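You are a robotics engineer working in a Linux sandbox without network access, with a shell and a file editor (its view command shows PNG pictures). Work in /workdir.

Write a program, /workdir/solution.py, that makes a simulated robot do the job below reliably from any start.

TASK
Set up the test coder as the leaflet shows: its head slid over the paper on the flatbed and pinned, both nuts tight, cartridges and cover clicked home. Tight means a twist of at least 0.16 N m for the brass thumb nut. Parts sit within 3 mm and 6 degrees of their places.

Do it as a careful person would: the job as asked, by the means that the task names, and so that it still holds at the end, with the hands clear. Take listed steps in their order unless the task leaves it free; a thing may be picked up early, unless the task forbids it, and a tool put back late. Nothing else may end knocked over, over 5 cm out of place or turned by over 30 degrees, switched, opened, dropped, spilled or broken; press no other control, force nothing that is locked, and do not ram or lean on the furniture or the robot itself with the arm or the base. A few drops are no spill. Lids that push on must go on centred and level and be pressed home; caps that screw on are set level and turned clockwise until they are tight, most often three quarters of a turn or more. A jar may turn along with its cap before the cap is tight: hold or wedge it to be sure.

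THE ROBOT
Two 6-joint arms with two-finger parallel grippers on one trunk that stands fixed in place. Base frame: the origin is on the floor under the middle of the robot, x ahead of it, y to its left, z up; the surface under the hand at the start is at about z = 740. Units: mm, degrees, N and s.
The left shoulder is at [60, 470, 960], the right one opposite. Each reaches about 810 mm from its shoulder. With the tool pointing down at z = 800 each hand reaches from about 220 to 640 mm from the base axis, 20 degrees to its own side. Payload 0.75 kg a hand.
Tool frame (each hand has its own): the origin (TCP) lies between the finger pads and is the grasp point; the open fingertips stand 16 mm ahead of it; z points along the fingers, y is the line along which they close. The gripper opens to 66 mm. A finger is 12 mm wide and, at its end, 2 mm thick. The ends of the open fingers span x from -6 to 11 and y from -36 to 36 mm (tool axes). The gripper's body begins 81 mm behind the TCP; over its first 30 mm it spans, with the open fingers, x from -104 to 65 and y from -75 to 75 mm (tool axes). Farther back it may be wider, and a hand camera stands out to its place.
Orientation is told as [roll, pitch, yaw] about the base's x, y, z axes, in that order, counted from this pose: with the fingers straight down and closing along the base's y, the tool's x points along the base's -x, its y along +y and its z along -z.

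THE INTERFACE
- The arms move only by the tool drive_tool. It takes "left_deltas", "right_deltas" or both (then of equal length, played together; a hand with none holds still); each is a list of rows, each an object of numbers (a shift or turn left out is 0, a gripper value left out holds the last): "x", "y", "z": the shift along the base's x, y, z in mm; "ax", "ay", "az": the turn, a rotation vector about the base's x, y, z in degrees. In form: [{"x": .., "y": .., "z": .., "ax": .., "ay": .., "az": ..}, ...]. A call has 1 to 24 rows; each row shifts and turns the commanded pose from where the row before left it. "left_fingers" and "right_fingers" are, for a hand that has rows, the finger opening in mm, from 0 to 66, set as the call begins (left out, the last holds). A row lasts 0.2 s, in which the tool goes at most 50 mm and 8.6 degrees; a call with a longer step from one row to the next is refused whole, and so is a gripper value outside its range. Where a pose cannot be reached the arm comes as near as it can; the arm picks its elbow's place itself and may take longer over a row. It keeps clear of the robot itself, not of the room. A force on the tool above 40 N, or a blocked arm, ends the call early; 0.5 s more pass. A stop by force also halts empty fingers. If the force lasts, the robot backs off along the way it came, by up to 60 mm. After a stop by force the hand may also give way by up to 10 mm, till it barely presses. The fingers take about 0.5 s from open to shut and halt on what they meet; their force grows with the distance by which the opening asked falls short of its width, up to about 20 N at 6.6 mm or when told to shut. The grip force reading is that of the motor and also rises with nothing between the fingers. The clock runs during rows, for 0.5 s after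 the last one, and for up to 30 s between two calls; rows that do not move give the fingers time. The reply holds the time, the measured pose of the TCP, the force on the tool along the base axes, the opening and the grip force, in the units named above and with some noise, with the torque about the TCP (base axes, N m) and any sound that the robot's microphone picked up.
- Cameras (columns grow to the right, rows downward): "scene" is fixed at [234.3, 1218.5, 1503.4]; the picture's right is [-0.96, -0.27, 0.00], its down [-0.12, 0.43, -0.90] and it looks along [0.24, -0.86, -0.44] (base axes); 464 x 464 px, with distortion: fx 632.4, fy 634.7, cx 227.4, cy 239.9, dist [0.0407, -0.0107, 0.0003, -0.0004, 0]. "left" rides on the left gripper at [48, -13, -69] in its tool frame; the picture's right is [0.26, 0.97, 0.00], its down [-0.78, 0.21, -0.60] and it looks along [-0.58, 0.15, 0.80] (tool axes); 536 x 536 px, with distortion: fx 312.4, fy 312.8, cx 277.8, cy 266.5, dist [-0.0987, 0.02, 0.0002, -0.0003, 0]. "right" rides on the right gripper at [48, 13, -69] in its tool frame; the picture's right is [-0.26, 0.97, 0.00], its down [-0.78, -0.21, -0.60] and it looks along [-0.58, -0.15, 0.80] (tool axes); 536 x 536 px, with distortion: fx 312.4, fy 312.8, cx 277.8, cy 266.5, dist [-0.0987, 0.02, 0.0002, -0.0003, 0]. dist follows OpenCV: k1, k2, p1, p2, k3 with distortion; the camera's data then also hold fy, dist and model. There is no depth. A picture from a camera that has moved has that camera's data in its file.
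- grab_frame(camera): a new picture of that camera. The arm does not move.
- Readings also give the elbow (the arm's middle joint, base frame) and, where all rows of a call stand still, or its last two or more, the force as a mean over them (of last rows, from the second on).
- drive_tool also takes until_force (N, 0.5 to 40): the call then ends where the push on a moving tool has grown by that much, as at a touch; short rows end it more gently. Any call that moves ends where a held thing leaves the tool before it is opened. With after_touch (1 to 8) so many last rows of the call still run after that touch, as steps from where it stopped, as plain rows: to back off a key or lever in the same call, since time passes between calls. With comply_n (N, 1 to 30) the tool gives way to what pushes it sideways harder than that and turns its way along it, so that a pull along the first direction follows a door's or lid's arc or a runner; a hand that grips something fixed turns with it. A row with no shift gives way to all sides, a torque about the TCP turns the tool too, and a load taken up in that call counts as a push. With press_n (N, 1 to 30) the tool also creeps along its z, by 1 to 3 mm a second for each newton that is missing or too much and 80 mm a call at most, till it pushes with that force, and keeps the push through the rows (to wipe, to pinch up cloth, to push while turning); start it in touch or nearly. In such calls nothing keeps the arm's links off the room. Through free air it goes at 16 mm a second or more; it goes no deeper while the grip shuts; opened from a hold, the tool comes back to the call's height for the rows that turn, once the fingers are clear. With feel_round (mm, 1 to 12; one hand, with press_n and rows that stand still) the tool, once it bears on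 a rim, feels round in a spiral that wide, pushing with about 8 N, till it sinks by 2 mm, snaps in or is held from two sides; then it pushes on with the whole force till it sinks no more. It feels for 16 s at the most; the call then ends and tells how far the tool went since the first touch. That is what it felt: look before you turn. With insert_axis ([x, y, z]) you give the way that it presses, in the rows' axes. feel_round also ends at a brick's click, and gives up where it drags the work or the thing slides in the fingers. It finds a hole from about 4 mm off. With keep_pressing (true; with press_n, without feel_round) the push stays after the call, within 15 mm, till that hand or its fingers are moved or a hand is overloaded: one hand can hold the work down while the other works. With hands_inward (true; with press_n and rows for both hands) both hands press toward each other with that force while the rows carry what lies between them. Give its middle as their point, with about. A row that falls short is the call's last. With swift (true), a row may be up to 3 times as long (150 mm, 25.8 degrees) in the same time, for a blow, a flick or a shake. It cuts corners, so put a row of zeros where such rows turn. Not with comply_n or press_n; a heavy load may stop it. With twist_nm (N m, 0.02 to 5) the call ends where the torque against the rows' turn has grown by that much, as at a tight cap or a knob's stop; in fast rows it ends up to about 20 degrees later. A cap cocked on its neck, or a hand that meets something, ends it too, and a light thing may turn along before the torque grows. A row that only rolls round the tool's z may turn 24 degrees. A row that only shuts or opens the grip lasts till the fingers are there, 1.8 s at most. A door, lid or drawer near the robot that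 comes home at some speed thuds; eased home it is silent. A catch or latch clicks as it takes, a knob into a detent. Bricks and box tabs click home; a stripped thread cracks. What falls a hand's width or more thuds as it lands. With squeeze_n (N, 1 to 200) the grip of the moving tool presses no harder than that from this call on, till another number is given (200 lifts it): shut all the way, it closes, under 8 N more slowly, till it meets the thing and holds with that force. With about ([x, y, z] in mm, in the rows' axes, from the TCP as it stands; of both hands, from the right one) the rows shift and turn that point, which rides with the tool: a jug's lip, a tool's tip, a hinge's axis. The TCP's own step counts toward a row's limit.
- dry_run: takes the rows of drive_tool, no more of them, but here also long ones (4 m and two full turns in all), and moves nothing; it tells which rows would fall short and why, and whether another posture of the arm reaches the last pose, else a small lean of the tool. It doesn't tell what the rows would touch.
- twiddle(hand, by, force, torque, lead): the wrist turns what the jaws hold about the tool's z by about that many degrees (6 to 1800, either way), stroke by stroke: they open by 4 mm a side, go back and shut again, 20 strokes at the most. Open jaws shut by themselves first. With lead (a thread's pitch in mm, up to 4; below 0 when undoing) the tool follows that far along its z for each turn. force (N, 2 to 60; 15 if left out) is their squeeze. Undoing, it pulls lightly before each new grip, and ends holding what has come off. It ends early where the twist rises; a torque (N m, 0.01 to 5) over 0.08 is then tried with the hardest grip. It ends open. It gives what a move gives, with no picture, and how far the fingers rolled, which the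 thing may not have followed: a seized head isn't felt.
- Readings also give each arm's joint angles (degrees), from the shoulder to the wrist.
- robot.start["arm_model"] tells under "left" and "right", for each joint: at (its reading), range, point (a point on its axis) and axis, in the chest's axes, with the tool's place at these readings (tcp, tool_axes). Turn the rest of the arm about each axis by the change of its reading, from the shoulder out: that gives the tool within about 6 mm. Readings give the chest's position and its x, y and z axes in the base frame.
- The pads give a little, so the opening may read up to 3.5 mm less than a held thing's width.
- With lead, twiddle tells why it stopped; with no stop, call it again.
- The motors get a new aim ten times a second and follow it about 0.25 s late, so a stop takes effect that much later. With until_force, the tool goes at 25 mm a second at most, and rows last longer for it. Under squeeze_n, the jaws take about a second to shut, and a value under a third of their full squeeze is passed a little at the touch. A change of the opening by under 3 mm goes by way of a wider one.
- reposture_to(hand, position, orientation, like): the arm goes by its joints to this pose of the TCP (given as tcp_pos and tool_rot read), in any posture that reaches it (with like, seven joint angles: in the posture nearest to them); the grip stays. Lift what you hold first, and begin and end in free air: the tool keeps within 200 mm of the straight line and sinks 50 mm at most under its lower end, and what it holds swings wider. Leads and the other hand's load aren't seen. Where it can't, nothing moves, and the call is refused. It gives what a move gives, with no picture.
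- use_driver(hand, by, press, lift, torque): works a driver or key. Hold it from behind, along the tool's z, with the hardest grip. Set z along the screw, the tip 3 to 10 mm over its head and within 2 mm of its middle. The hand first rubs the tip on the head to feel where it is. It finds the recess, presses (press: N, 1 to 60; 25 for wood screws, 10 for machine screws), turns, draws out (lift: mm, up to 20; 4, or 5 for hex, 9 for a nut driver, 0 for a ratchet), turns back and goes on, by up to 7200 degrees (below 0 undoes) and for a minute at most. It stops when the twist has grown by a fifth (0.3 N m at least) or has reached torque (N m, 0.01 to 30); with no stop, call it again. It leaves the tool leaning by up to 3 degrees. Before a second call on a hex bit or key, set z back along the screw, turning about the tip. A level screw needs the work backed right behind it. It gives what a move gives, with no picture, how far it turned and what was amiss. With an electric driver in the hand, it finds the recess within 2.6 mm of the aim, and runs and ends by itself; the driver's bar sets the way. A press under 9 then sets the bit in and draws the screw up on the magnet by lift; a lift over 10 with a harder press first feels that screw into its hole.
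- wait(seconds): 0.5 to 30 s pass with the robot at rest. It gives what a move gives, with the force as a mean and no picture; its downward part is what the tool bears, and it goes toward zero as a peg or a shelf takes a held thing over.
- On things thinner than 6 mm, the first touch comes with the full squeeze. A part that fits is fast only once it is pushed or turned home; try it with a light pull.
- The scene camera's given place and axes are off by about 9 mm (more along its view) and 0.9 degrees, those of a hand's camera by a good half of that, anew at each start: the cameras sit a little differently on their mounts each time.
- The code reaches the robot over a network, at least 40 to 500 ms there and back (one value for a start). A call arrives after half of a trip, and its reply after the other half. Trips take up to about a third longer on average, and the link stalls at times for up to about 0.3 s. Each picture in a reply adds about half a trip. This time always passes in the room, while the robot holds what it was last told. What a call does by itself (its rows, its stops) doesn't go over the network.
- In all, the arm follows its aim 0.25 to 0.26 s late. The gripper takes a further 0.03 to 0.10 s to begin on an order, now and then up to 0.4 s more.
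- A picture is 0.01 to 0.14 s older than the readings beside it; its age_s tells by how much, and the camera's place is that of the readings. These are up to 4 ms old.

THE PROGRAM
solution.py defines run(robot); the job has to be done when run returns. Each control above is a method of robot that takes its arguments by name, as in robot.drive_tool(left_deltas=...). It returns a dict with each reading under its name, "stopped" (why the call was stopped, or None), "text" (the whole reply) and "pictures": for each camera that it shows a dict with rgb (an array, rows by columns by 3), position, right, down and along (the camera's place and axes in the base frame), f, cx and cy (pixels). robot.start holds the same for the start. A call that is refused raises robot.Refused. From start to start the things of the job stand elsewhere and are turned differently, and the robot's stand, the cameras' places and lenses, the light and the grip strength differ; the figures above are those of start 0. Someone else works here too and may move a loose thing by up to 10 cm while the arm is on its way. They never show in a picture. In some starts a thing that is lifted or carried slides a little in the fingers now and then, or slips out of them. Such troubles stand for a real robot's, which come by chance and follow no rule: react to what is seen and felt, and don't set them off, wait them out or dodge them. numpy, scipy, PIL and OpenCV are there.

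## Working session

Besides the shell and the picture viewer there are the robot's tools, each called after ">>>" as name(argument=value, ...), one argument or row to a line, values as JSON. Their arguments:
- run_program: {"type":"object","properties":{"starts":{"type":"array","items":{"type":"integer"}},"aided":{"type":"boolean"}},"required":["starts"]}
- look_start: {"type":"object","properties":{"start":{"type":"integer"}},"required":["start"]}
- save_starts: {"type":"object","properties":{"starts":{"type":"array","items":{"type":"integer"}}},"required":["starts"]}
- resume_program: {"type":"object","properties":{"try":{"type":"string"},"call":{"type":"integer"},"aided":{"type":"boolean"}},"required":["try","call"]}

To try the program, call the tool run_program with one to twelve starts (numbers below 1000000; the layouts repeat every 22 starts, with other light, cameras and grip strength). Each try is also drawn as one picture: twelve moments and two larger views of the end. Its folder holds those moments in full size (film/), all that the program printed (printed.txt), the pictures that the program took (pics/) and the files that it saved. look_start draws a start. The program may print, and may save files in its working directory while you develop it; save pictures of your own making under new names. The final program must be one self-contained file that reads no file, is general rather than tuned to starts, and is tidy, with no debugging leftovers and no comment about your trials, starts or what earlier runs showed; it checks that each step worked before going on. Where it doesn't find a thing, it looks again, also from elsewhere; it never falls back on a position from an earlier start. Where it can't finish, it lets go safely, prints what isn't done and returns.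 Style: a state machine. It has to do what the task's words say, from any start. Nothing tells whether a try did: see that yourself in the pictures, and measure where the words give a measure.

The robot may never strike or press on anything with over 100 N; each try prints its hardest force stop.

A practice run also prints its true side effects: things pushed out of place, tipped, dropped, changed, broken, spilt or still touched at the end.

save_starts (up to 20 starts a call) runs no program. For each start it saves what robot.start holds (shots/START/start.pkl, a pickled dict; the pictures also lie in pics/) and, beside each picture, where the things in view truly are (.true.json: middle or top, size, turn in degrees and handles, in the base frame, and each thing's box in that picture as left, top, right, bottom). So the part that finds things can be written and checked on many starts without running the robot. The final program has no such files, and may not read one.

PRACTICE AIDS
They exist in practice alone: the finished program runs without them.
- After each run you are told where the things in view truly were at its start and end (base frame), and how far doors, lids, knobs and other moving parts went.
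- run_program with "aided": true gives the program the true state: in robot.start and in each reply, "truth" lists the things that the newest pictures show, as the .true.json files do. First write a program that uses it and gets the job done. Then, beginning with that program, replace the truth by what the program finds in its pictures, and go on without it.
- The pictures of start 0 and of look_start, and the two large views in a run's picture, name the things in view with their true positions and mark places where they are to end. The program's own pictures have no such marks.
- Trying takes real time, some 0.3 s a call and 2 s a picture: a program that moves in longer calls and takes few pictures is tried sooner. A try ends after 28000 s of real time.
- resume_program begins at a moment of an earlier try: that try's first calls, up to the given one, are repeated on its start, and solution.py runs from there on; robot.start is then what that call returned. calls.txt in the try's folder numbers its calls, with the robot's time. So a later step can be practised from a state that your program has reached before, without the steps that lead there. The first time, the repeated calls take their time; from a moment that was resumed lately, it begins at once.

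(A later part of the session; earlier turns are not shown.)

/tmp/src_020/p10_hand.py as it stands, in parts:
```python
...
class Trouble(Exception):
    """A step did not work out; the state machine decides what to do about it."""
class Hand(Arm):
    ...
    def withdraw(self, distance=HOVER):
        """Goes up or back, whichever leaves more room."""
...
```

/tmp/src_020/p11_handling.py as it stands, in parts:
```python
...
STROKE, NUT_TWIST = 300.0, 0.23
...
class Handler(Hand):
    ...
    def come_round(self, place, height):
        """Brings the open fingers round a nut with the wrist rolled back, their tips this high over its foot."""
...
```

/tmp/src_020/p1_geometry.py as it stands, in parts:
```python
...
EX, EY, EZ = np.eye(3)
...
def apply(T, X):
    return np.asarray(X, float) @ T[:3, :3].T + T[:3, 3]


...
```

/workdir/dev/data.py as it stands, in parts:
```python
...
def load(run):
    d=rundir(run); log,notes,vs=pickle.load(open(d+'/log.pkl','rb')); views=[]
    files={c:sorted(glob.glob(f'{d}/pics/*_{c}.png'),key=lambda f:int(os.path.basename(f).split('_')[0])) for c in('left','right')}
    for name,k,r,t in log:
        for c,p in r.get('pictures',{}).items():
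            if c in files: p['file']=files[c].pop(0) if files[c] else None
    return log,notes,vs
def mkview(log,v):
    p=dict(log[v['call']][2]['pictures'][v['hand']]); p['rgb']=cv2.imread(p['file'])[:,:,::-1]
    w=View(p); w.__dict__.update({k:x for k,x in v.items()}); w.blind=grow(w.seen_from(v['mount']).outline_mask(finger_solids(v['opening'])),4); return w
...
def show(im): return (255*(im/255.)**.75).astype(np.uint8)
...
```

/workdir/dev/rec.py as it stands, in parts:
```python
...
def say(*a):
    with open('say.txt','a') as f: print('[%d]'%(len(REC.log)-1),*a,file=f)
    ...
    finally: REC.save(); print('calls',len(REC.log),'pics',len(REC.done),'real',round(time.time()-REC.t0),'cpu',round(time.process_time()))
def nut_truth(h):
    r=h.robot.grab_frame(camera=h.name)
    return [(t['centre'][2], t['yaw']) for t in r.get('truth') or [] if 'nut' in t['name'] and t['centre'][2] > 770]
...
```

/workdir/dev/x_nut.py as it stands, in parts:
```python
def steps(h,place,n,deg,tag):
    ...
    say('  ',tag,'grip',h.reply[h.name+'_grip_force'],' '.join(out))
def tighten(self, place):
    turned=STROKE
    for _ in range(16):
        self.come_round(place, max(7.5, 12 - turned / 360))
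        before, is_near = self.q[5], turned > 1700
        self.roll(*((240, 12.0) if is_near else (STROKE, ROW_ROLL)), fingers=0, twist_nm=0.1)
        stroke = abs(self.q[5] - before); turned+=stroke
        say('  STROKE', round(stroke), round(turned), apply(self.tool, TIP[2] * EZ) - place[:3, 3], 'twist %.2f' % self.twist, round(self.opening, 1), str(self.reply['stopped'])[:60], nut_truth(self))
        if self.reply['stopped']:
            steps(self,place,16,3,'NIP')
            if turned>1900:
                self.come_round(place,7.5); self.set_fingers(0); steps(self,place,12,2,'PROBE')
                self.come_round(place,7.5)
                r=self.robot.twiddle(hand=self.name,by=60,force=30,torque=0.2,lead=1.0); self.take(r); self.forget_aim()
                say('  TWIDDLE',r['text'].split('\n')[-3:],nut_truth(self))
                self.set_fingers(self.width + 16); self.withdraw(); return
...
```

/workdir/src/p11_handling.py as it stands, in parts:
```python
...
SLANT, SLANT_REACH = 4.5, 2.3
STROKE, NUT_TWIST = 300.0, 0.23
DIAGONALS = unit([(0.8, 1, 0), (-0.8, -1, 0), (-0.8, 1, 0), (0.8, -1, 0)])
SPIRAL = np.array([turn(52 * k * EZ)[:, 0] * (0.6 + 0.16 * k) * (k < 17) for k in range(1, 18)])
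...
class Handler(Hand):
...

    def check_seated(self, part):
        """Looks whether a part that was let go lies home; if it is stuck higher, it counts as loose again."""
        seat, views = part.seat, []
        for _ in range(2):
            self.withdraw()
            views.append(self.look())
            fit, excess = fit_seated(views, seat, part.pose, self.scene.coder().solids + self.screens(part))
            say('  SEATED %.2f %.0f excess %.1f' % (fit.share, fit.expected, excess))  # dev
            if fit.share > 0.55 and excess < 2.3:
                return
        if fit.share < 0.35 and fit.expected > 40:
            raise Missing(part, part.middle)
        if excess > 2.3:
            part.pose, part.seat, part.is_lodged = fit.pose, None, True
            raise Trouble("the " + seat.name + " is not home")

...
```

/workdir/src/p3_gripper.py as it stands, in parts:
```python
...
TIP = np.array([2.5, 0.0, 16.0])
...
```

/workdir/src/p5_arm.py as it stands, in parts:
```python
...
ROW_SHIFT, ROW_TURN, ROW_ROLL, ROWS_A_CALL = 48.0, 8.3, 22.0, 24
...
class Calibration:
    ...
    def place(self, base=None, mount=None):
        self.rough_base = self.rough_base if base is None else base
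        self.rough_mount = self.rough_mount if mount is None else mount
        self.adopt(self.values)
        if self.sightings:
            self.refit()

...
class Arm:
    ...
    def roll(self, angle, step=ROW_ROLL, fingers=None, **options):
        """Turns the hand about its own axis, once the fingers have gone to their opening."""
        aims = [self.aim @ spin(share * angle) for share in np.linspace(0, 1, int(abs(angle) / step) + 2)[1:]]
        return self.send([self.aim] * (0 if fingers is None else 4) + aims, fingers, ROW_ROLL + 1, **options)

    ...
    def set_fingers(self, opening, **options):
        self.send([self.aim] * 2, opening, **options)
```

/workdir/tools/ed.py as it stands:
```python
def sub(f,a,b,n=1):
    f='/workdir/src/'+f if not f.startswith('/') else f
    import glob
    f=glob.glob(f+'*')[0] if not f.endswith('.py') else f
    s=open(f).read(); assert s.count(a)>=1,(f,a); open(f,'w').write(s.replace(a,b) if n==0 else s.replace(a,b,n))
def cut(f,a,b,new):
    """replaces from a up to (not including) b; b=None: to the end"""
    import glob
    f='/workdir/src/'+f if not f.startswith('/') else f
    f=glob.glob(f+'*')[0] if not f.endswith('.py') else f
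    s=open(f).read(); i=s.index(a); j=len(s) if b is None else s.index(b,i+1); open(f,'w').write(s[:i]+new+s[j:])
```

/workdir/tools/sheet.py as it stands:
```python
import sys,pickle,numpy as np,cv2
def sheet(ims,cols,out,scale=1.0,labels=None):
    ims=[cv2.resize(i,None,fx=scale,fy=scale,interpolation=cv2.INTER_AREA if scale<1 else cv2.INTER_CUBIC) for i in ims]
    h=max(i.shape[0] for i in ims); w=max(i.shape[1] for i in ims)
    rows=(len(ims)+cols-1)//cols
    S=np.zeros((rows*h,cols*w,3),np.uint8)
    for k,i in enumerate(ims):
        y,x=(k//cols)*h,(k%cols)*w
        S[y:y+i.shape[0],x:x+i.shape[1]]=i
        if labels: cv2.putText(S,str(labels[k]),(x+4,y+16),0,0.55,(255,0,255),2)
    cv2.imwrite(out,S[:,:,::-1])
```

```bash
cd /workdir; for s in 0 14 3; do echo == $s; grep -E "STROKE|NIP|PROBE|TWIDDLE|TROUBLE" runs/023_start$s/say.txt | sed 's/stopped in row//' | awk '/STROKE/{print substr($0,1,110);next}{print substr($0,1,520)}'; done
```

```text
== 0
[83] TROUBLE the thumb nut is not where it was
[119]   STROKE 300 600 [-0.2  0.5  9.1] twist 0.05 24.4 None [(791.0, 123.0)]
[127]   STROKE 300 899 [0.1 0.3 9.2] twist 0.03 24.2 None [(790.0, -176.0)]
[135]   STROKE 300 1199 [-0.   0.5  8.1] twist 0.02 24.4 None [(789.0, -116.0)]
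[143]   STROKE 299 1498 [-0.2  0.1  7.6] twist 0.05 24.4 None [(788.0, -56.0)]
[151]   STROKE 299 1798 [-0.3  0.3  6.8] twist 0.07 24.5 None [(787.0, 5.0)]
[160]   STROKE 239 2037 [-0.3  0.2  6.6] twist 0.01 24.4 None [(787.0, 124.0)]
[172]   STROKE 139 2175 [-0.6 -0.4  7.2] twist -0.14 24.4  17 (right hand): the torque grew by the amoun [(786
[204]    NIP grip 20.0 0:-0.17/0.0/-15 0:0.24/0.0/-15 3:0.32/0.1/-15 6:0.30/0.2/-16 9:0.26/1.1/-16 12:0.25/1.4/-16 15:0.25/2.1/-17 19:0.14/2.7/-17 20:0.31/3.0/-17 24:0.22/3.8/-17 28:0.04/3.6/-18 31:0.07/3.0/-18 33:0.15/2.5/-18 36:0.22/2.5/-18 39:0.23/2.4/-18 42:0.23/2.5/-18
[235]    PROBE grip 19.7 0:-0.04/0.0/-18 1:0.12/0.1/-18 3:0.12/0.7/-18 5:0.14/1.2/-18 8:0.04/1.3/-18 10:-0.03/1.9/-18 12:0.05/2.2/-18 14:0.07/2.6/-18 16:0.11/2.9/-18 17:0.12/3.0/-18 19:0.15/3.4/-18 21:0.17/3.4/-19
[246]   TWIDDLE ['fingers rolled: 12.0', 'strokes: 2', 'stopped: the twist at the wrist rose to the torque asked for'] [(786.0, -19.0)]
[298]   STROKE 300 600 [-0.2 -0.4 11. ] twist 0.08 24.6 None [(791.0, -156.0), (786.0, -19.0)]
[306]   STROKE 300 899 [ 0.3  0.5 10.9] twist 0.05 24.5 None [(790.0, -96.0), (786.0, -19.0)]
[314]   STROKE 299 1199 [-0.2 -0.8  8.1] twist -0.01 24.5 None [(789.0, -36.0), (786.0, -19.0)]
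[322]   STROKE 299 1498 [-0.4 -1.2  7.2] twist 0.03 24.7 None [(788.0, 23.0), (786.0, -19.0)]
[330]   STROKE 300 1798 [0.1 0.  6.3] twist -0.05 24.7 None [(787.0, 83.0), (786.0, -19.0)]
[339]   STROKE 239 2038 [-0.4  0.3  5.6] twist 0.04 24.4 None [(787.0, -156.0), (786.0, -19.0)]
[347]   STROKE 128 2166 [-0.1 -0.4  6.9] twist -0.15 24.5  17 (right hand): the torque grew by the amoun [(786
[379]    NIP grip 20.6 0:-0.12/0.0/74,-19 0:0.17/0.0/74,-19 3:0.20/0.0/73,-19 6:0.23/0.0/71,-19 8:0.29/0.2/69,-19 12:0.25/0.6/68,-19 15:0.23/1.4/68,-19 17:0.35/1.6/68,-19 20:0.33/2.0/67,-19 24:0.20/2.8/67,-19 27:0.13/3.6/67,-19 30:0.25/4.0/67,-19 34:0.05/3.6/67,-19 36:0.12/2.9/67,-19 39:0.14/2.3/67,-19 42:0.24/2.0/67,-19
[412]    PROBE grip 20.0 0:-0.04/0.1/66,-19 0:0.20/0.1/66,-19 3:0.15/0.2/66,-19 5:0.06/0.2/66,-19 7:0.15/0.4/66,-19 10:0.01/1.2/66,-19 11:0.15/1.4/66,-19 13:0.16/1.3/66,-19 14:0.28/1.1/66,-19 17:0.24/1.3/66,-19 18:0.33/1.3/66,-19 20:0.30/1.5/66,-19
[420]   TWIDDLE ['fingers rolled: 44.0', 'strokes: 2', 'stopped: the twist at the wrist rose to the torque asked for'] [(786.0, 64.0), (786.0, -19.0)]
== 14
[114]   STROKE 300 600 [ 0.6 -0.3 10.8] twist 0.01 24.3 None [(791.0, 161.0)]
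[122]   STROKE 299 899 [0.4 0.1 9.4] twist 0.04 24.3 None [(790.0, -138.0)]
[130]   STROKE 300 1199 [0.2 0.6 8.7] twist 0.01 24.6 None [(789.0, -78.0)]
[138]   STROKE 300 1499 [ 0.6 -0.3  7.3] twist -0.01 24.4 None [(788.0, -17.0)]
[146]   STROKE 300 1799 [0.3 1.1 6.5] twist 0.00 24.4 None [(787.0, 43.0)]
[155]   STROKE 240 2038 [0.4 0.2 7.1] twist -0.00 24.5 None [(787.0, 164.0)]
[165]   STROKE 133 2171 [0.3 0.3 7.8] twist -0.12 24.3  17 (right hand): the torque grew by the amoun [(786.0,
[187]    NIP grip 22.5 0:-0.14/0.0/30 0:0.18/0.0/29 3:0.29/0.1/27 5:0.31/0.3/26 9:0.34/0.7/25 11:0.36/1.0/24 14:0.35/1.4/24 18:0.33/2.1/23 21:0.31/2.7/23 24:0.25/3.6/23 27:0.24/4.2/23
[218]    PROBE grip 22.4 0:0.03/0.0/23 0:0.20/0.2/23 2:0.15/0.5/23 4:0.19/0.6/22 6:0.17/0.8/22 9:0.08/1.7/22 11:0.10/2.2/22 13:0.14/2.0/22 14:0.18/2.1/22 16:0.19/2.2/22 18:0.22/2.3/22 20:0.19/2.3/22
[228]   TWIDDLE ['fingers rolled: 8.0', 'strokes: 2', 'stopped: the twist at the wrist rose to the torque asked for'] [(786.0, 22.0)]
[261]   STROKE 299 599 [ 0.5  0.8 11.1] twist 0.06 24.2 None [(786.0, 22.0), (791.0, 96.0)]
[269]   STROKE 299 898 [ 0.  -1.1  9.2] twist 0.07 24.8 None [(786.0, 22.0), (790.0, 155.0)]
[281]   STROKE 299 1197 [ 0.4  1.1 10.7] twist 0.03 24.0 None [(786.0, 22.0), (789.0, -144.0)]
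[291]   STROKE 299 1497 [-0.1 -1.4  7.9] twist 0.08 24.5 None [(786.0, 22.0), (788.0, -86.0)]
[299]   STROKE 299 1796 [ 0.2 -0.3  6.7] twist 0.05 24.6 None [(786.0, 22.0), (787.0, -25.0)]
[308]   STROKE 240 2036 [ 0.7 -0.3  6.2] twist -0.00 24.8 None [(786.0, 22.0), (787.0, 95.0)]
[316]   STROKE 136 2172 [1.2 1.2 7. ] twist -0.17 24.3  17 (right hand): the torque grew by the amoun [(786.0,
[348]    NIP grip 21.4 0:-0.11/0.1/22,-42 0:0.23/0.1/22,-42 2:0.45/0.1/22,-43 6:0.32/0.1/22,-43 9:0.30/0.2/22,-44 12:0.28/0.3/22,-44 15:0.21/0.5/22,-44 18:0.22/0.5/22,-44 21:0.19/0.6/22,-44 25:0.02/0.5/22,-44 27:0.11/0.8/22,-44 29:0.30/0.8/22,-44 32:0.38/0.9/22,-44 35:0.30/1.1/22,-45 38:0.32/1.2/22,-45 41:0.33/1.4/22,-45
[379]    PROBE grip 22.4 0:-0.01/0.0/22,-45 0:0.24/0.0/22,-45 2:0.23/0.1/22,-45 4:0.21/0.2/22,-45 7:0.18/0.0/22,-45 8:0.17/0.1/22,-45 11:0.09/0.2/22,-45 13:0.14/0.3/22,-45 15:0.13/0.4/22,-45 16:0.25/0.5/22,-46 18:0.22/0.2/22,-46 19:0.35/0.1/22,-46
[388]   TWIDDLE ['fingers rolled: 8.0', 'strokes: 2', 'stopped: the twist at the wrist rose to the torque asked for'] [(786.0, 22.0), (786.0, -46.0)]
== 3
[83] TROUBLE the thumb nut is not where it was
[119]   STROKE 300 600 [-0.6  0.3  9.7] twist 0.07 24.1 None [(791.0, -145.0)]
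[127]   STROKE 299 899 [-0.9 -0.4  9.3] twist 0.04 24.3 None [(790.0, -84.0)]
[135]   STROKE 300 1199 [-0.4 -0.2  9.5] twist 0.06 24.3 None [(789.0, -24.0)]
[143]   STROKE 300 1499 [-0.3 -0.4  6.7] twist -0.00 24.2 None [(788.0, 36.0)]
[151]   STROKE 300 1799 [-0.2  0.9  8.7] twist 0.07 24.4 None [(787.0, 97.0)]
[160]   STROKE 240 2038 [-0.4 -0.1  5.9] twist 0.03 24.5 None [(787.0, -143.0)]
[169]   STROKE 134 2172 [-1.  -1.2  7.5] twist -0.13 24.2  17 (right hand): the torque grew by the amoun [(786
[201]    NIP grip 29.7 0:-0.04/0.0/84 1:0.17/0.1/82 3:0.28/0.1/80 6:0.33/0.2/77 9:0.32/0.2/75 11:0.39/0.3/74 14:0.45/0.3/72 17:0.44/0.3/71 20:0.43/0.8/70 24:0.37/1.1/70 26:0.39/1.6/69 29:0.37/2.4/69 31:0.48/2.6/69 36:0.36/3.1/68 38:0.38/4.0/67 41:0.36/4.4/67
[232]    PROBE grip 30.6 0:0.06/0.0/67 0:0.26/0.1/67 1:0.43/0.1/66 3:0.47/0.3/66 5:0.50/0.6/65 7:0.45/0.9/65 9:0.40/1.6/64 11:0.43/2.0/64 14:0.33/2.1/64 16:0.34/2.6/63 19:0.18/3.4/63 21:0.29/3.6/63
[241]   TWIDDLE ['fingers rolled: 0.0', 'strokes: 2', 'stopped: the twist at the wrist rose to the torque asked for'] [(786.0, 63.0)]
[291]   STROKE 299 599 [-0.2  1.5 10.5] twist 0.06 24.2 None [(791.0, 174.0)]
[300]   STROKE 300 899 [-0.8 -0.1 10.4] twist 0.07 24.2 None [(790.0, -126.0)]
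[308]   STROKE 300 1199 [0.3 1.8 9.4] twist -0.00 24.1 None [(789.0, -66.0)]
[317]   STROKE 300 1499 [-0.3  0.6  7.6] twist 0.10 24.2 None [(788.0, -6.0)]
[325]   STROKE 299 1798 [-0.5  0.8  6.1] twist -0.02 24.4 None [(787.0, 54.0)]
[334]   STROKE 240 2038 [ 0.1 -0.5  5.4] twist -0.01 24.4 None [(787.0, 174.0)]
[343]   STROKE 154 2191 [-1.5 -0.5  9.2] twist -0.25 24.4  19 (right hand): the torque grew by the amoun [(786
[371]    NIP grip 29.3 1:-0.17/0.0/19 0:0.21/0.0/19 2:0.27/0.4/19 4:0.45/0.4/18 8:0.39/0.3/16 10:0.43/0.1/16 14:0.40/0.5/15 16:0.44/1.0/15 21:0.22/1.7/15 23:0.38/2.2/14 27:0.28/2.8/14 29:0.33/3.6/14 31:0.36/3.9/13 35:0.34/4.3/13
[404]    PROBE grip 29.7 0:-0.00/0.0/13 1:0.13/0.2/13 4:0.08/0.7/13 5:0.17/0.6/13 7:0.22/0.9/63,13 9:0.20/0.9/63,13 11:0.30/0.7/63,12 12:0.27/1.1/63,12 13:0.39/1.1/63,12 16:0.28/1.8/63,12 18:0.41/2.0/63,11 20:0.37/2.4/11
[412]   TWIDDLE ['fingers rolled: 8.0', 'strokes: 2', 'stopped: the twist at the wrist rose to the torque asked for'] [(786.0, 11.0)]
```

```bash
cd /workdir; PYTHONPATH=tools python3 - <<'E'
from ed import *
sub('p11_', 'STROKE, NUT_TWIST = 300.0, 0.23\n', '''STROKE, SEATING_TWIST = 300.0, 0.1
NUT_TWISTS = (0.27, 0.25, 0.23, 0.21)  # readings to reach, try by try; the wrist's friction adds 0.05 to the twist
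''')
cut('p11_', '    def tighten(self, place):', '    def check_seated', '''    def nip_up(self):
        """Turns a seated nut on in small steps. Gives the twist that was reached twice."""
        start, twists = apply(self.tool, TIP), [0.0]
        for _ in range(12):
            self.roll(3)
            twists = sorted(twists + [self.twist])
            if twists[-2] > NUT_TWISTS[0] or np.linalg.norm(apply(self.tool, TIP) - start) > 4:
                break
        say('  NIP', np.round(100 * np.array(twists)), apply(self.tool, TIP) - start)  # dev
        return twists[-2]

    def tighten(self, place):
        """Turns a started nut stroke by stroke until it is seated, and then until it withstands the twist."""
        turned, tries = STROKE, 0
        for _ in range(16):
            self.come_round(place, max(7.5, 12 - turned / 360))
            self.set_fingers(0)
            if abs(self.opening - self.width) > 6:
                raise Trouble("the nut is not between the fingers")
            before = self.q[5]
            is_free = self.roll(STROKE, ROW_ROLL if turned < 1700 else 12.0, twist_nm=SEATING_TWIST)
            turned += abs(self.q[5] - before)
            say('  STROKE', round(turned), apply(self.tool, TIP[2] * EZ) - place[:3, 3], 'twist %.2f' % self.twist, round(self.opening, 1), str(self.reply['stopped'])[:60])  # dev
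            twist = 0 if is_free else self.nip_up()
            if twist > NUT_TWISTS[min(tries, len(NUT_TWISTS) - 1)]:
                self.set_fingers(self.width + 16)
                self.withdraw()
                return
            tries += not is_free
        raise Trouble("the nut does not come tight")

''')
E
python3 - <<'E'
import re
s=open('/workdir/dev/rec.py').read()
s=s[:s.index('def nut_truth')]
open('/workdir/dev/rec.py','w').write(s)
E
cd /workdir; grep -n "TROUBLE\|found\|STATE search" runs/0{18,19,20}_start*/say.txt | grep -v "nut is not between" | cut -c1-190 | head -70
```

```text
runs/018_start10/say.txt:21:[34] TROUBLE the paper guide is not where it was
runs/018_start10/say.txt:24:[34] STATE search cpu 42
runs/018_start10/say.txt:26:[36] found [('paper guide', array([ -87.8, -308. ,    8. ]))]
runs/018_start11/say.txt:28:[38] TROUBLE nowhere to set the paper guide down
runs/018_start11/say.txt:31:[39] TROUBLE nowhere to set the paper guide down
runs/018_start11/say.txt:34:[40] TROUBLE nowhere to set the paper guide down
runs/018_start11/say.txt:37:[41] TROUBLE nowhere to set the paper guide down
runs/018_start11/say.txt:40:[42] TROUBLE nowhere to set the paper guide down
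runs/019_start11/say.txt:50:[64] TROUBLE the paper guide is not where it was
runs/019_start11/say.txt:53:[64] STATE search cpu 38
runs/019_start11/say.txt:55:[66] found [('paper guide', array([-120.8, -162.6,    8. ]))]
runs/019_start17/say.txt:76:[85] TROUBLE the right hand was stopped on its way
runs/019_start17/say.txt:81:[88] TROUBLE the thumb nut is not where it was
runs/019_start17/say.txt:84:[88] STATE search cpu 47
runs/019_start17/say.txt:92:[104] found [('thumb nut', array([ -81.9, -131.1,   35.7]))]
runs/019_start17/say.txt:160:[198] TROUBLE the thumb nut is not where it was
runs/019_start17/say.txt:163:[198] STATE search cpu 67
runs/019_start17/say.txt:165:[201] found [('thumb nut', array([ -84.5, -160.2,   12.8]))]
runs/019_start8/say.txt:67:[81] TROUBLE the thumb nut is not where it was
runs/019_start8/say.txt:70:[81] STATE search cpu 51
runs/019_start8/say.txt:72:[83] found [('thumb nut', array([ -79.2, -376.6,    8.7]))]
runs/019_start8/say.txt:362:[468] TROUBLE the red cartridge does not go in
runs/019_start9/say.txt:151:[216] TROUBLE the hand does not come round the nut
runs/019_start9/say.txt:184:[261] TROUBLE the hand does not come round the nut
runs/019_start9/say.txt:212:[318] TROUBLE the hand does not come round the nut
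runs/019_start9/say.txt:258:[389] TROUBLE the hand does not come round the nut
runs/020_start13/say.txt:365:[568] TROUBLE the cover did not come between the fingers
runs/020_start13/say.txt:378:[583] TROUBLE the cover did not come between the fingers
runs/020_start13/say.txt:388:[595] TROUBLE the cover did not come between the fingers
runs/020_start13/say.txt:395:[599] TROUBLE the cover is not where it was
runs/020_start13/say.txt:398:[601] STATE search cpu 138
runs/020_start13/say.txt:401:[605] found [('cover', array([139.8, 347.8,  25.2]), np.float64(0.9999999132260177))]
runs/020_start14/say.txt:21:[32] TROUBLE the paper guide is not where it was
runs/020_start14/say.txt:24:[34] STATE search cpu 45
runs/020_start14/say.txt:27:[38] found [('paper guide', array([ -81.3, -388.4,    8.2]), np.float64(0.9999999448229816))]
runs/020_start15/say.txt:82:[134] TROUBLE the right paper guide does not go in
runs/020_start17/say.txt:215:[355] STATE search cpu 77
runs/020_start17/say.txt:222:[367] found [('lock pin', array([   8.5, -156.2,    9.9]), np.float64(1.821355652707818e-05))]
runs/020_start17/say.txt:343:[518] TROUBLE the photo eye is not where it was
runs/020_start17/say.txt:346:[520] STATE search cpu 110
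runs/020_start17/say.txt:356:[540] found [('photo eye', array([-55. , -30.2,  35. ]), np.float64(-3.870289256933029e-05))]
runs/020_start17/say.txt:364:[549] TROUBLE the photo eye did not come between the fingers
runs/020_start17/say.txt:371:[553] TROUBLE the photo eye is not where it was
runs/020_start17/say.txt:374:[555] STATE search cpu 190
runs/020_start17/say.txt:383:[573] found [('photo eye', array([-32.5, -40.3,  34.8]), np.float64(0.00011805451830591757))]
runs/020_start17/say.txt:389:[576] TROUBLE the photo eye is not where it was
runs/020_start17/say.txt:392:[578] STATE search cpu 236
runs/020_start17/say.txt:401:[596] found [('photo eye', array([-32.5, -40. ,  34.8]), np.float64(0.0001244987465200202))]
runs/020_start17/say.txt:407:[599] TROUBLE the photo eye is not where it was
runs/020_start17/say.txt:410:[601] STATE search cpu 284
runs/020_start17/say.txt:419:[619] found [('photo eye', array([-54.2, -40.3,  34.8]), np.float64(9.01704468838331e-05))]
runs/020_start17/say.txt:427:[629] TROUBLE the photo eye did not come between the fingers
runs/020_start17/say.txt:436:[639] TROUBLE the photo eye did not come between the fingers
runs/020_start17/say.txt:445:[649] TROUBLE the photo eye did not come between the fingers
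runs/020_start17/say.txt:455:[661] TROUBLE the photo eye did not come between the fingers
runs/020_start18/say.txt:200:[355] TROUBLE the roller is not where it was
runs/020_start18/say.txt:203:[357] STATE search cpu 84
runs/020_start18/say.txt:212:[374] found [('roller', array([153.6,  -3.3,  11. ]), np.float64(0.9999999990800373))]
runs/020_start18/say.txt:215:[374] TROUBLE there is no way to take the roller
runs/020_start18/say.txt:219:[375] TROUBLE there is no way to take the roller
runs/020_start2/say.txt:245:[404] STATE search cpu 103
runs/020_start2/say.txt:248:[409] found [('black cartridge', array([-110.3,  411.8,   30. ]), np.float64(0.9999993662110009))]
runs/020_start2/say.txt:304:[471] TROUBLE the red cartridge is not where it was
runs/020_start2/say.txt:307:[473] STATE search cpu 121
runs/020_start2/say.txt:310:[477] found [('red cartridge', array([-102.4, -168.9,   30.1]), np.float64(0.9999996040898443))]
runs/020_start4/say.txt:234:[384] TROUBLE the black cartridge did not come between the fingers
runs/020_start4/say.txt:244:[396] TROUBLE the black cartridge did not come between the fingers
runs/020_start4/say.txt:255:[408] TROUBLE the black cartridge did not come between the fingers
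runs/020_start4/say.txt:265:[420] TROUBLE the black cartridge did not come between the fingers
runs/020_start4/say.txt:275:[432] TROUBLE the black cartridge did not come between the fingers
```

```bash
cd /workdir; cat tools/t_look.py | head -40; cat dev/data.py; cat dev/rebuild.py; ls runs/020_start18/pics | head -5; ls runs/020_start18/pics | wc -l
```

```text
# crops round a point (coder frame) or the target, in the views at these calls
import sys; sys.path.insert(0,'/workdir/dev')
from data import *
log,notes,vs=load(sys.argv[1]); X=np.array(eval(sys.argv[2]),float); mm=float(sys.argv[3]); calls=[int(a) for a in sys.argv[4:]]; ims=[]
for v in vs:
    if v['call'] in calls:
        w=mkview(log,v); im=crop(w,X,mm,330); cv2.putText(im,str(v['call']),(3,14),0,.5,(255,255,0)); ims.append(im)
sheet(ims,4,'/workdir/view/a.png')
import os; os.environ['OPENBLAS_NUM_THREADS']='1'
import sys,glob,pickle,re,time; sys.path[:0]=['/workdir/src','/workdir/dev','/workdir/tools']
for f in sorted(glob.glob('/workdir/src/p*.py'),key=lambda f:int(re.search(r'/p(\d+)_',f).group(1)))[-1:]: exec('from %s import *'%os.path.basename(f)[:-3])
from sheet import sheet
np.set_printoptions(precision=1,suppress=True,linewidth=200)
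def rundir(r): return r if r.startswith('/') else '/workdir/runs/'+r
def load(run):
    d=rundir(run); log,notes,vs=pickle.load(open(d+'/log.pkl','rb')); views=[]
    files={c:sorted(glob.glob(f'{d}/pics/*_{c}.png'),key=lambda f:int(os.path.basename(f).split('_')[0])) for c in('left','right')}
    for name,k,r,t in log:
        for c,p in r.get('pictures',{}).items():
            if c in files: p['file']=files[c].pop(0) if files[c] else None
    return log,notes,vs
def mkview(log,v):
    p=dict(log[v['call']][2]['pictures'][v['hand']]); p['rgb']=cv2.imread(p['file'])[:,:,::-1]
    w=View(p); w.__dict__.update({k:x for k,x in v.items()}); w.blind=grow(w.seen_from(v['mount']).outline_mask(finger_solids(v['opening'])),4); return w
def truths(log):
    T=[]
    for name,k,r,t in log:
        for x in r.get('truth') or []:
            if not any(u['name']==x['name'] and np.linalg.norm(np.subtract(u['centre'],x['centre']))<3 for u in T): T.append(x)
    return T
def survey(run):
    log,notes,vs=load(run); views=[]; lf=None
    for hand,base,mount,cams,leaf in notes:
        lf=leaf
        for v,c in zip([v for v in vs if v['hand']==hand],cams): views.append(mkview(log,{**v,'pose':c,'mount':mount}))
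    T=truths(log); H=[t for t in T if t['name']=='coder head'][0]['centre']; M=np.array([H[0]-74,H[1]-147,740.])
    sc=Scene(); sc.leaflet=lf
    return views,sc,[{**t,'p':np.array(t['centre'])-M} for t in T if t['name'] not in('coder head','leaflet')],M
def show(im): return (255*(im/255.)**.75).astype(np.uint8)
def crop(view,X,mm=45,size=150,shape=None,others=(),col=(0,255,0)):
    c=view.project(np.asarray(X,float)); r=mm*view.focal[0]/((X-view.eye)@view.pose[:3,2]); s=size/(2*r)
    A=np.array([[-s,0,size/2+s*c[0]],[0,-s,size/2+s*c[1]]]); im=cv2.warpAffine(show(view.rgb),A,(size,size),flags=cv2.INTER_CUBIC)
    if shape is not None:
        t=Trace(view,shape,others)
        if len(t.index):
            g,tr=t.search(2)
            for p,a,b in zip(t.pixels@A[:,:2].T+A[:,2],g,tr): cv2.circle(im,tuple(np.round(p*16).astype(int)),12,col if b>0 and abs(a)<1.2 else (255,0,255),-1,cv2.LINE_AA,4)
    return im
SURVEYS=sorted(glob.glob('/workdir/runs/01[01]_*'))
NAMES={'paper guide':GUIDE,'hold-down roller':ROLLER,'lock pin':PIN,'photo eye':EYE,'brass thumb nut':NUT,'print cartridge':BLUE,'head cover':COVER}
def from_truth(t,views=None):
    k=NAMES.get(t['name']); c=t['p']
    if k is None: return None
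    if k is ROLLER: return Part(k,ROLLER_IN_RACK)
    if k is BLUE and views:
        X=c+(0,0,30); cols=[v.sample(v.tones,v.project(X[None])[None])[0,0] for v in views if v.shows(v.project(X))]
        if cols:
            r,g,b=np.log(np.median(cols,0)); k=RED if r-g>.25 else BLUE if b-r>.25 else BLACK
    return Part(k,on_table(c[0],c[1],t['yaw']+(-90 if k in(PIN,COVER) else 90))@k.stances[0])
def tone(views,sc,M):
    cells=grid(np.arange(280,700,15),np.arange(-560,560,15),[741])-M; sol=sc.coder().solids+sc.solids()
    for h in('left','right'):
        S=[v.sample(v.tones,seen_points(v,cells,sol)[1][None])[0] for v in views if v.hand==h and len(seen_points(v,cells,sol)[0])]
        for v in views:
            if v.hand==h: v.table_tone=np.log(np.median(np.vstack(S),0))
from data import *
def rebuild(run,call):
    """The job as it stood at a call: calibrations from the logged views, and the scene."""
    log,notes,vs=load(run); rb=type('r',(),dict(Refused=KeyError,start={**log[0][2]}))
    job=Job(rb); sc=job.scene; sc.is_found=True; sc.table=np.array([[-165,325],[-550,650.]])
    vs=[v for v in vs if v['call']<=call]; last=vs[-1]; sc.head_y,sc.leaflet=last['head_y'],last['leaflet']
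    kinds={k.name:k for k in STOCK}
    for n,T,seated in last['parts']:
        p=Part(kinds[n],T); p.needs_turning=False
        if seated: p.seat=min((s for s in SEATS if s.kind is p.kind),key=lambda s:np.linalg.norm(s.pose[:3,3]-T[:3,3]))
        sc.parts.append(p)
    H=[t for t in truths(log) if t['name']=='coder head'][0]['centre']; M=np.array([H[0]-74,H[1]-147,740.])
    for h in job.hands:
        mine=[v for v in vs if v['hand']==h.name and (v['share'] or 0)>0.6 and v['expected']>100][8:] or [v for v in vs if v['hand']==h.name and (v['share'] or 0)>0.6]
        c=h.calibration; c.place(pose(-M),mine[-1]['mount'])
        W=np.linalg.cholesky(np.linalg.inv(2*c.READING_NOISE)).T
        c.sightings=[(v['q'],v['pose'],W) for v in mine]
        for _ in range(3): c.refit()
        h.take(next(r for n,k,r,t in log[call::-1] if 'left_tcp_pos' in r)); h.last_view=mkview(log,mine[-1]); h.table_tone[:]=mine[-1]['table_tone']
    return job,log,vs,M
000_left.json
000_left.png
000_right.json
000_right.png
000_scene.json
196
```

```bash
cd /workdir; python3 - <<'E'
import sys; sys.path.insert(0,'dev')
from data import *
ims=[]
for run,calls in (('020_start17',(522,524,526)),('020_start18',(359,361,363))):
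    log,notes,vs=load(run)
    vv=[v for v in vs if v['call']>=calls[0]][:3]
    for v in vv:
        w=mkview(log,v); im=show(w.rgb[::-1,::-1]).copy(); cv2.putText(im,run[4:]+' '+str(v['call']),(3,14),0,.5,(255,255,0)); ims.append(im)
sheet(ims,3,'/workdir/view/a.png')
E
sed -n 190,203p runs/020_start18/say.txt | cut -c1-200;  sed -n 333,346p runs/020_start17/say.txt | cut -c1-200
```

```text
[346]    sees roller 0.64 0.74 156 [ 1.1  0.4 -0.2 -0.   0.   0.1]
[349]   pick miss3 [0.5 0.7 1.3]  [-6.4 -3.7  1.8]
[350]   pick miss4 [-2.1 -1.  -1.8] [-1.9 -0.8  0.5]
[351]   shut 20.7 of 22
[352]    held  0.63 129 [ 1.2  0.  -1.6  0.   0.  -0.1] foot [-0.4  0.  -0.3]
[354]    orient 0.85 74 [-0.1 -0.2  0.1 -0.  -0.   0. ]
[354] STATE carry cpu 84
[354] STATE fit cpu 84
[354] FIT roller cost 2.6 lean 22 q [ 60.9  59.2  50.5  10.   51.2 140.5]
[355]     REPLY ['stopped in row 8 (right hand): the held thing left the tool; the commanded pose is now the measured one']
[355] TROUBLE the roller is not where it was
[355] STATE recover cpu 84
[357] STATE choose cpu 84
[357] STATE search cpu 84
[510]    orient 0.71 101 [ 0.2 -0.   0.  -0.  -0.   0. ]
[510]    sees photo eye 0.90 0.92 103 [ 0.3  0.5 -0.  -0.  -0.   0.1]
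[513]   pick miss3 [0.2 0.4 0.8]  [1.2 1.1 2.3]
[514]   shut 22.0 of 24
[515]    held  0.84 75 [ 0.1  0.1  0.6 -0.   0.   0. ] foot [-0.1  0.1 -0.1]
[517]    orient 0.71 94 [ 0.1 -0.  -0.  -0.  -0.   0. ]
[517] STATE carry cpu 107
[517] STATE rest cpu 107
[517] REST cost 1.5 [-33.3  -5.6  22.9   0.    0.    0. ] lean 0
[518]     REPLY ['heard: thud', 'stopped in row 22 (right hand): the held thing left the tool; the commanded pose is now the measured one']
[518] TROUBLE the photo eye is not where it was
[518] STATE recover cpu 110
[520] STATE choose cpu 110
[520] STATE search cpu 110
```

View /workdir/view/a.png

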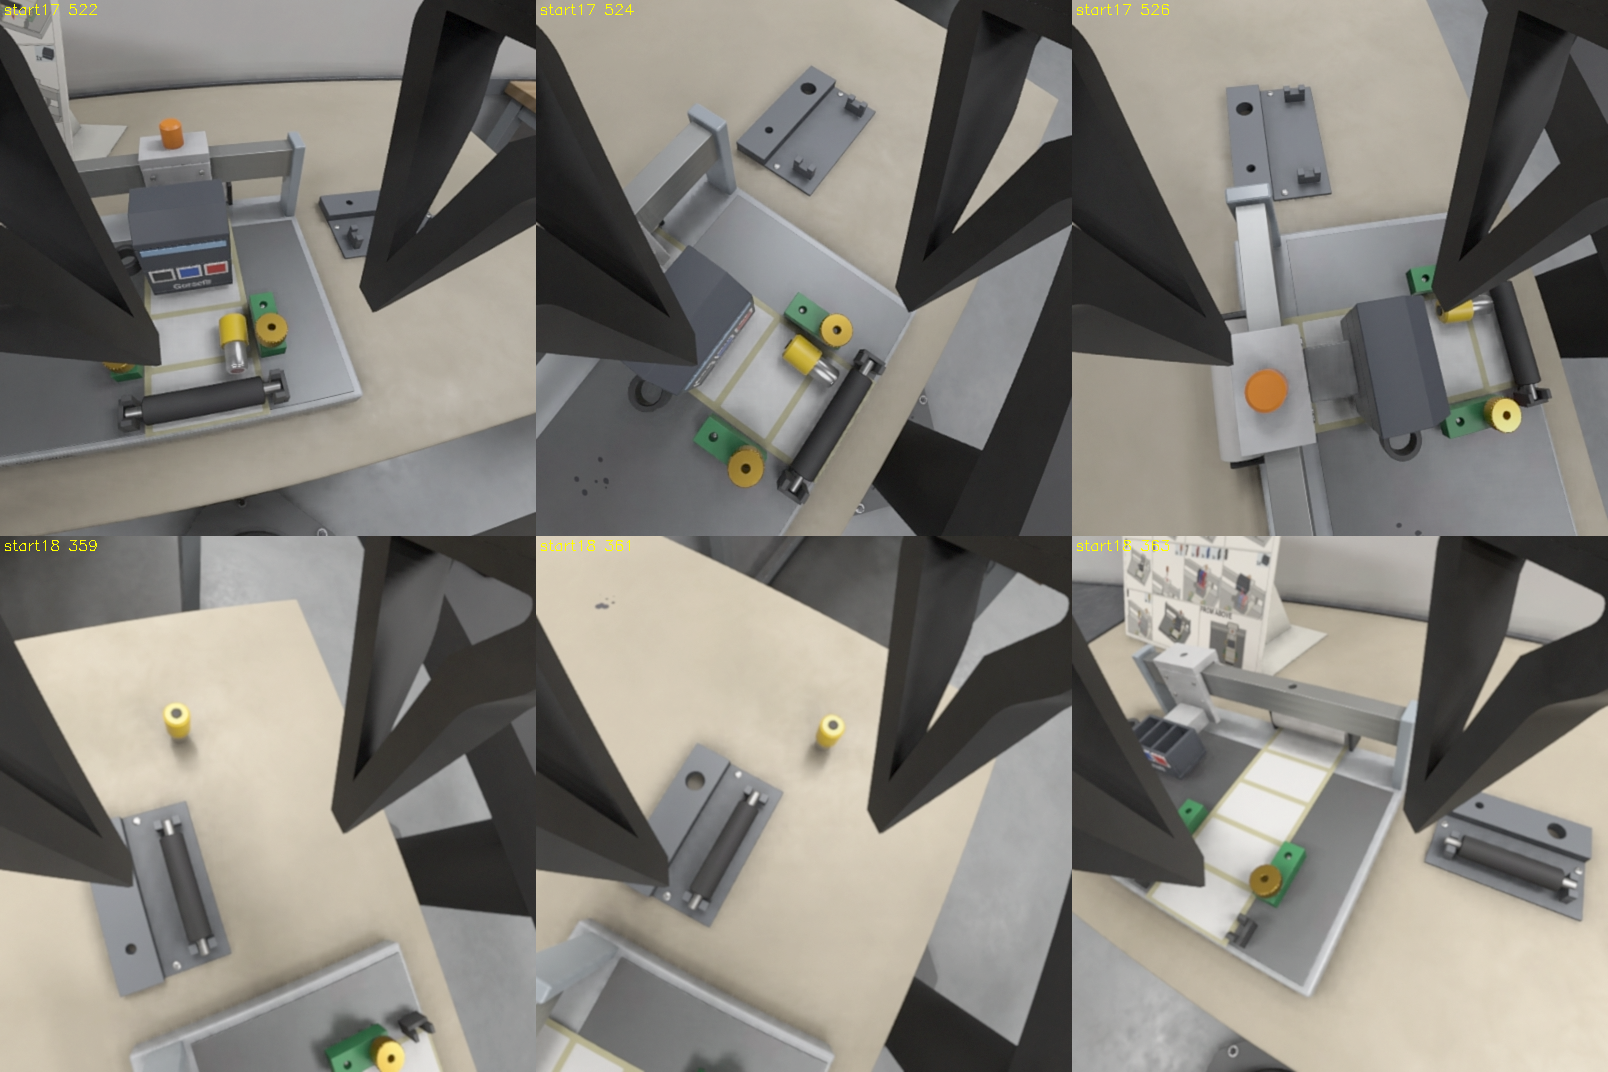

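```bash
cd /workdir; python3 - <<'E'
import pickle,glob,numpy as np
np.set_printoptions(precision=0,suppress=True,linewidth=200)
n=0
for d in sorted(glob.glob('runs/0[12]*')):
    try: log=pickle.load(open(d+'/log.pkl','rb'))[0]
    except Exception: continue
    n+=1
    for k,(name,kw,r,t) in enumerate(log):
        if name=='drive_tool' and ('left the tool' in str(r.get('stopped')) or 'thud' in str(r.get('heard'))) and 'twist_nm' not in kw:
            h='left' if 'left_deltas' in kw else 'right'
            prev=next(x[2] for x in log[k-1::-1] if h+'_tcp_pos' in x[2])
            print(d[5:],k,h,str(r['stopped'])[:18],r.get('heard'),'of',len(kw[h+'_deltas']),'from',np.array(prev[h+'_tcp_pos']),'to',np.array(r[h+'_tcp_pos']),'t',r['time_s'],'open',prev[h+'_gripper_width'],r[h+'_gripper_width'])
print(n)
E
grep -c MOVED runs/0{17,18,19,20,23}_start*/say.txt | grep -v ":0"
```

```text
019_start17 85 right stopped in row 11  None of 24 from [ 285. -194.  807.] to [ 316. -134.  841.] t 188.7 open 24.3 0.0
020_start17 518 right stopped in row 22  thud of 22 from [ 581. -231.  826.] to [367.  -4. 841.] t 1067.7 open 22.0 0.0
020_start18 355 right stopped in row 8 ( None of 20 from [ 506. -154.  800.] to [482. -61. 859.] t 745.8 open 20.7 0.0
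52
runs/020_start13/say.txt:4
runs/020_start16/say.txt:4
runs/020_start17/say.txt:1
runs/020_start18/say.txt:1
runs/020_start2/say.txt:2
runs/020_start6/say.txt:1
runs/020_start7/say.txt:2
```

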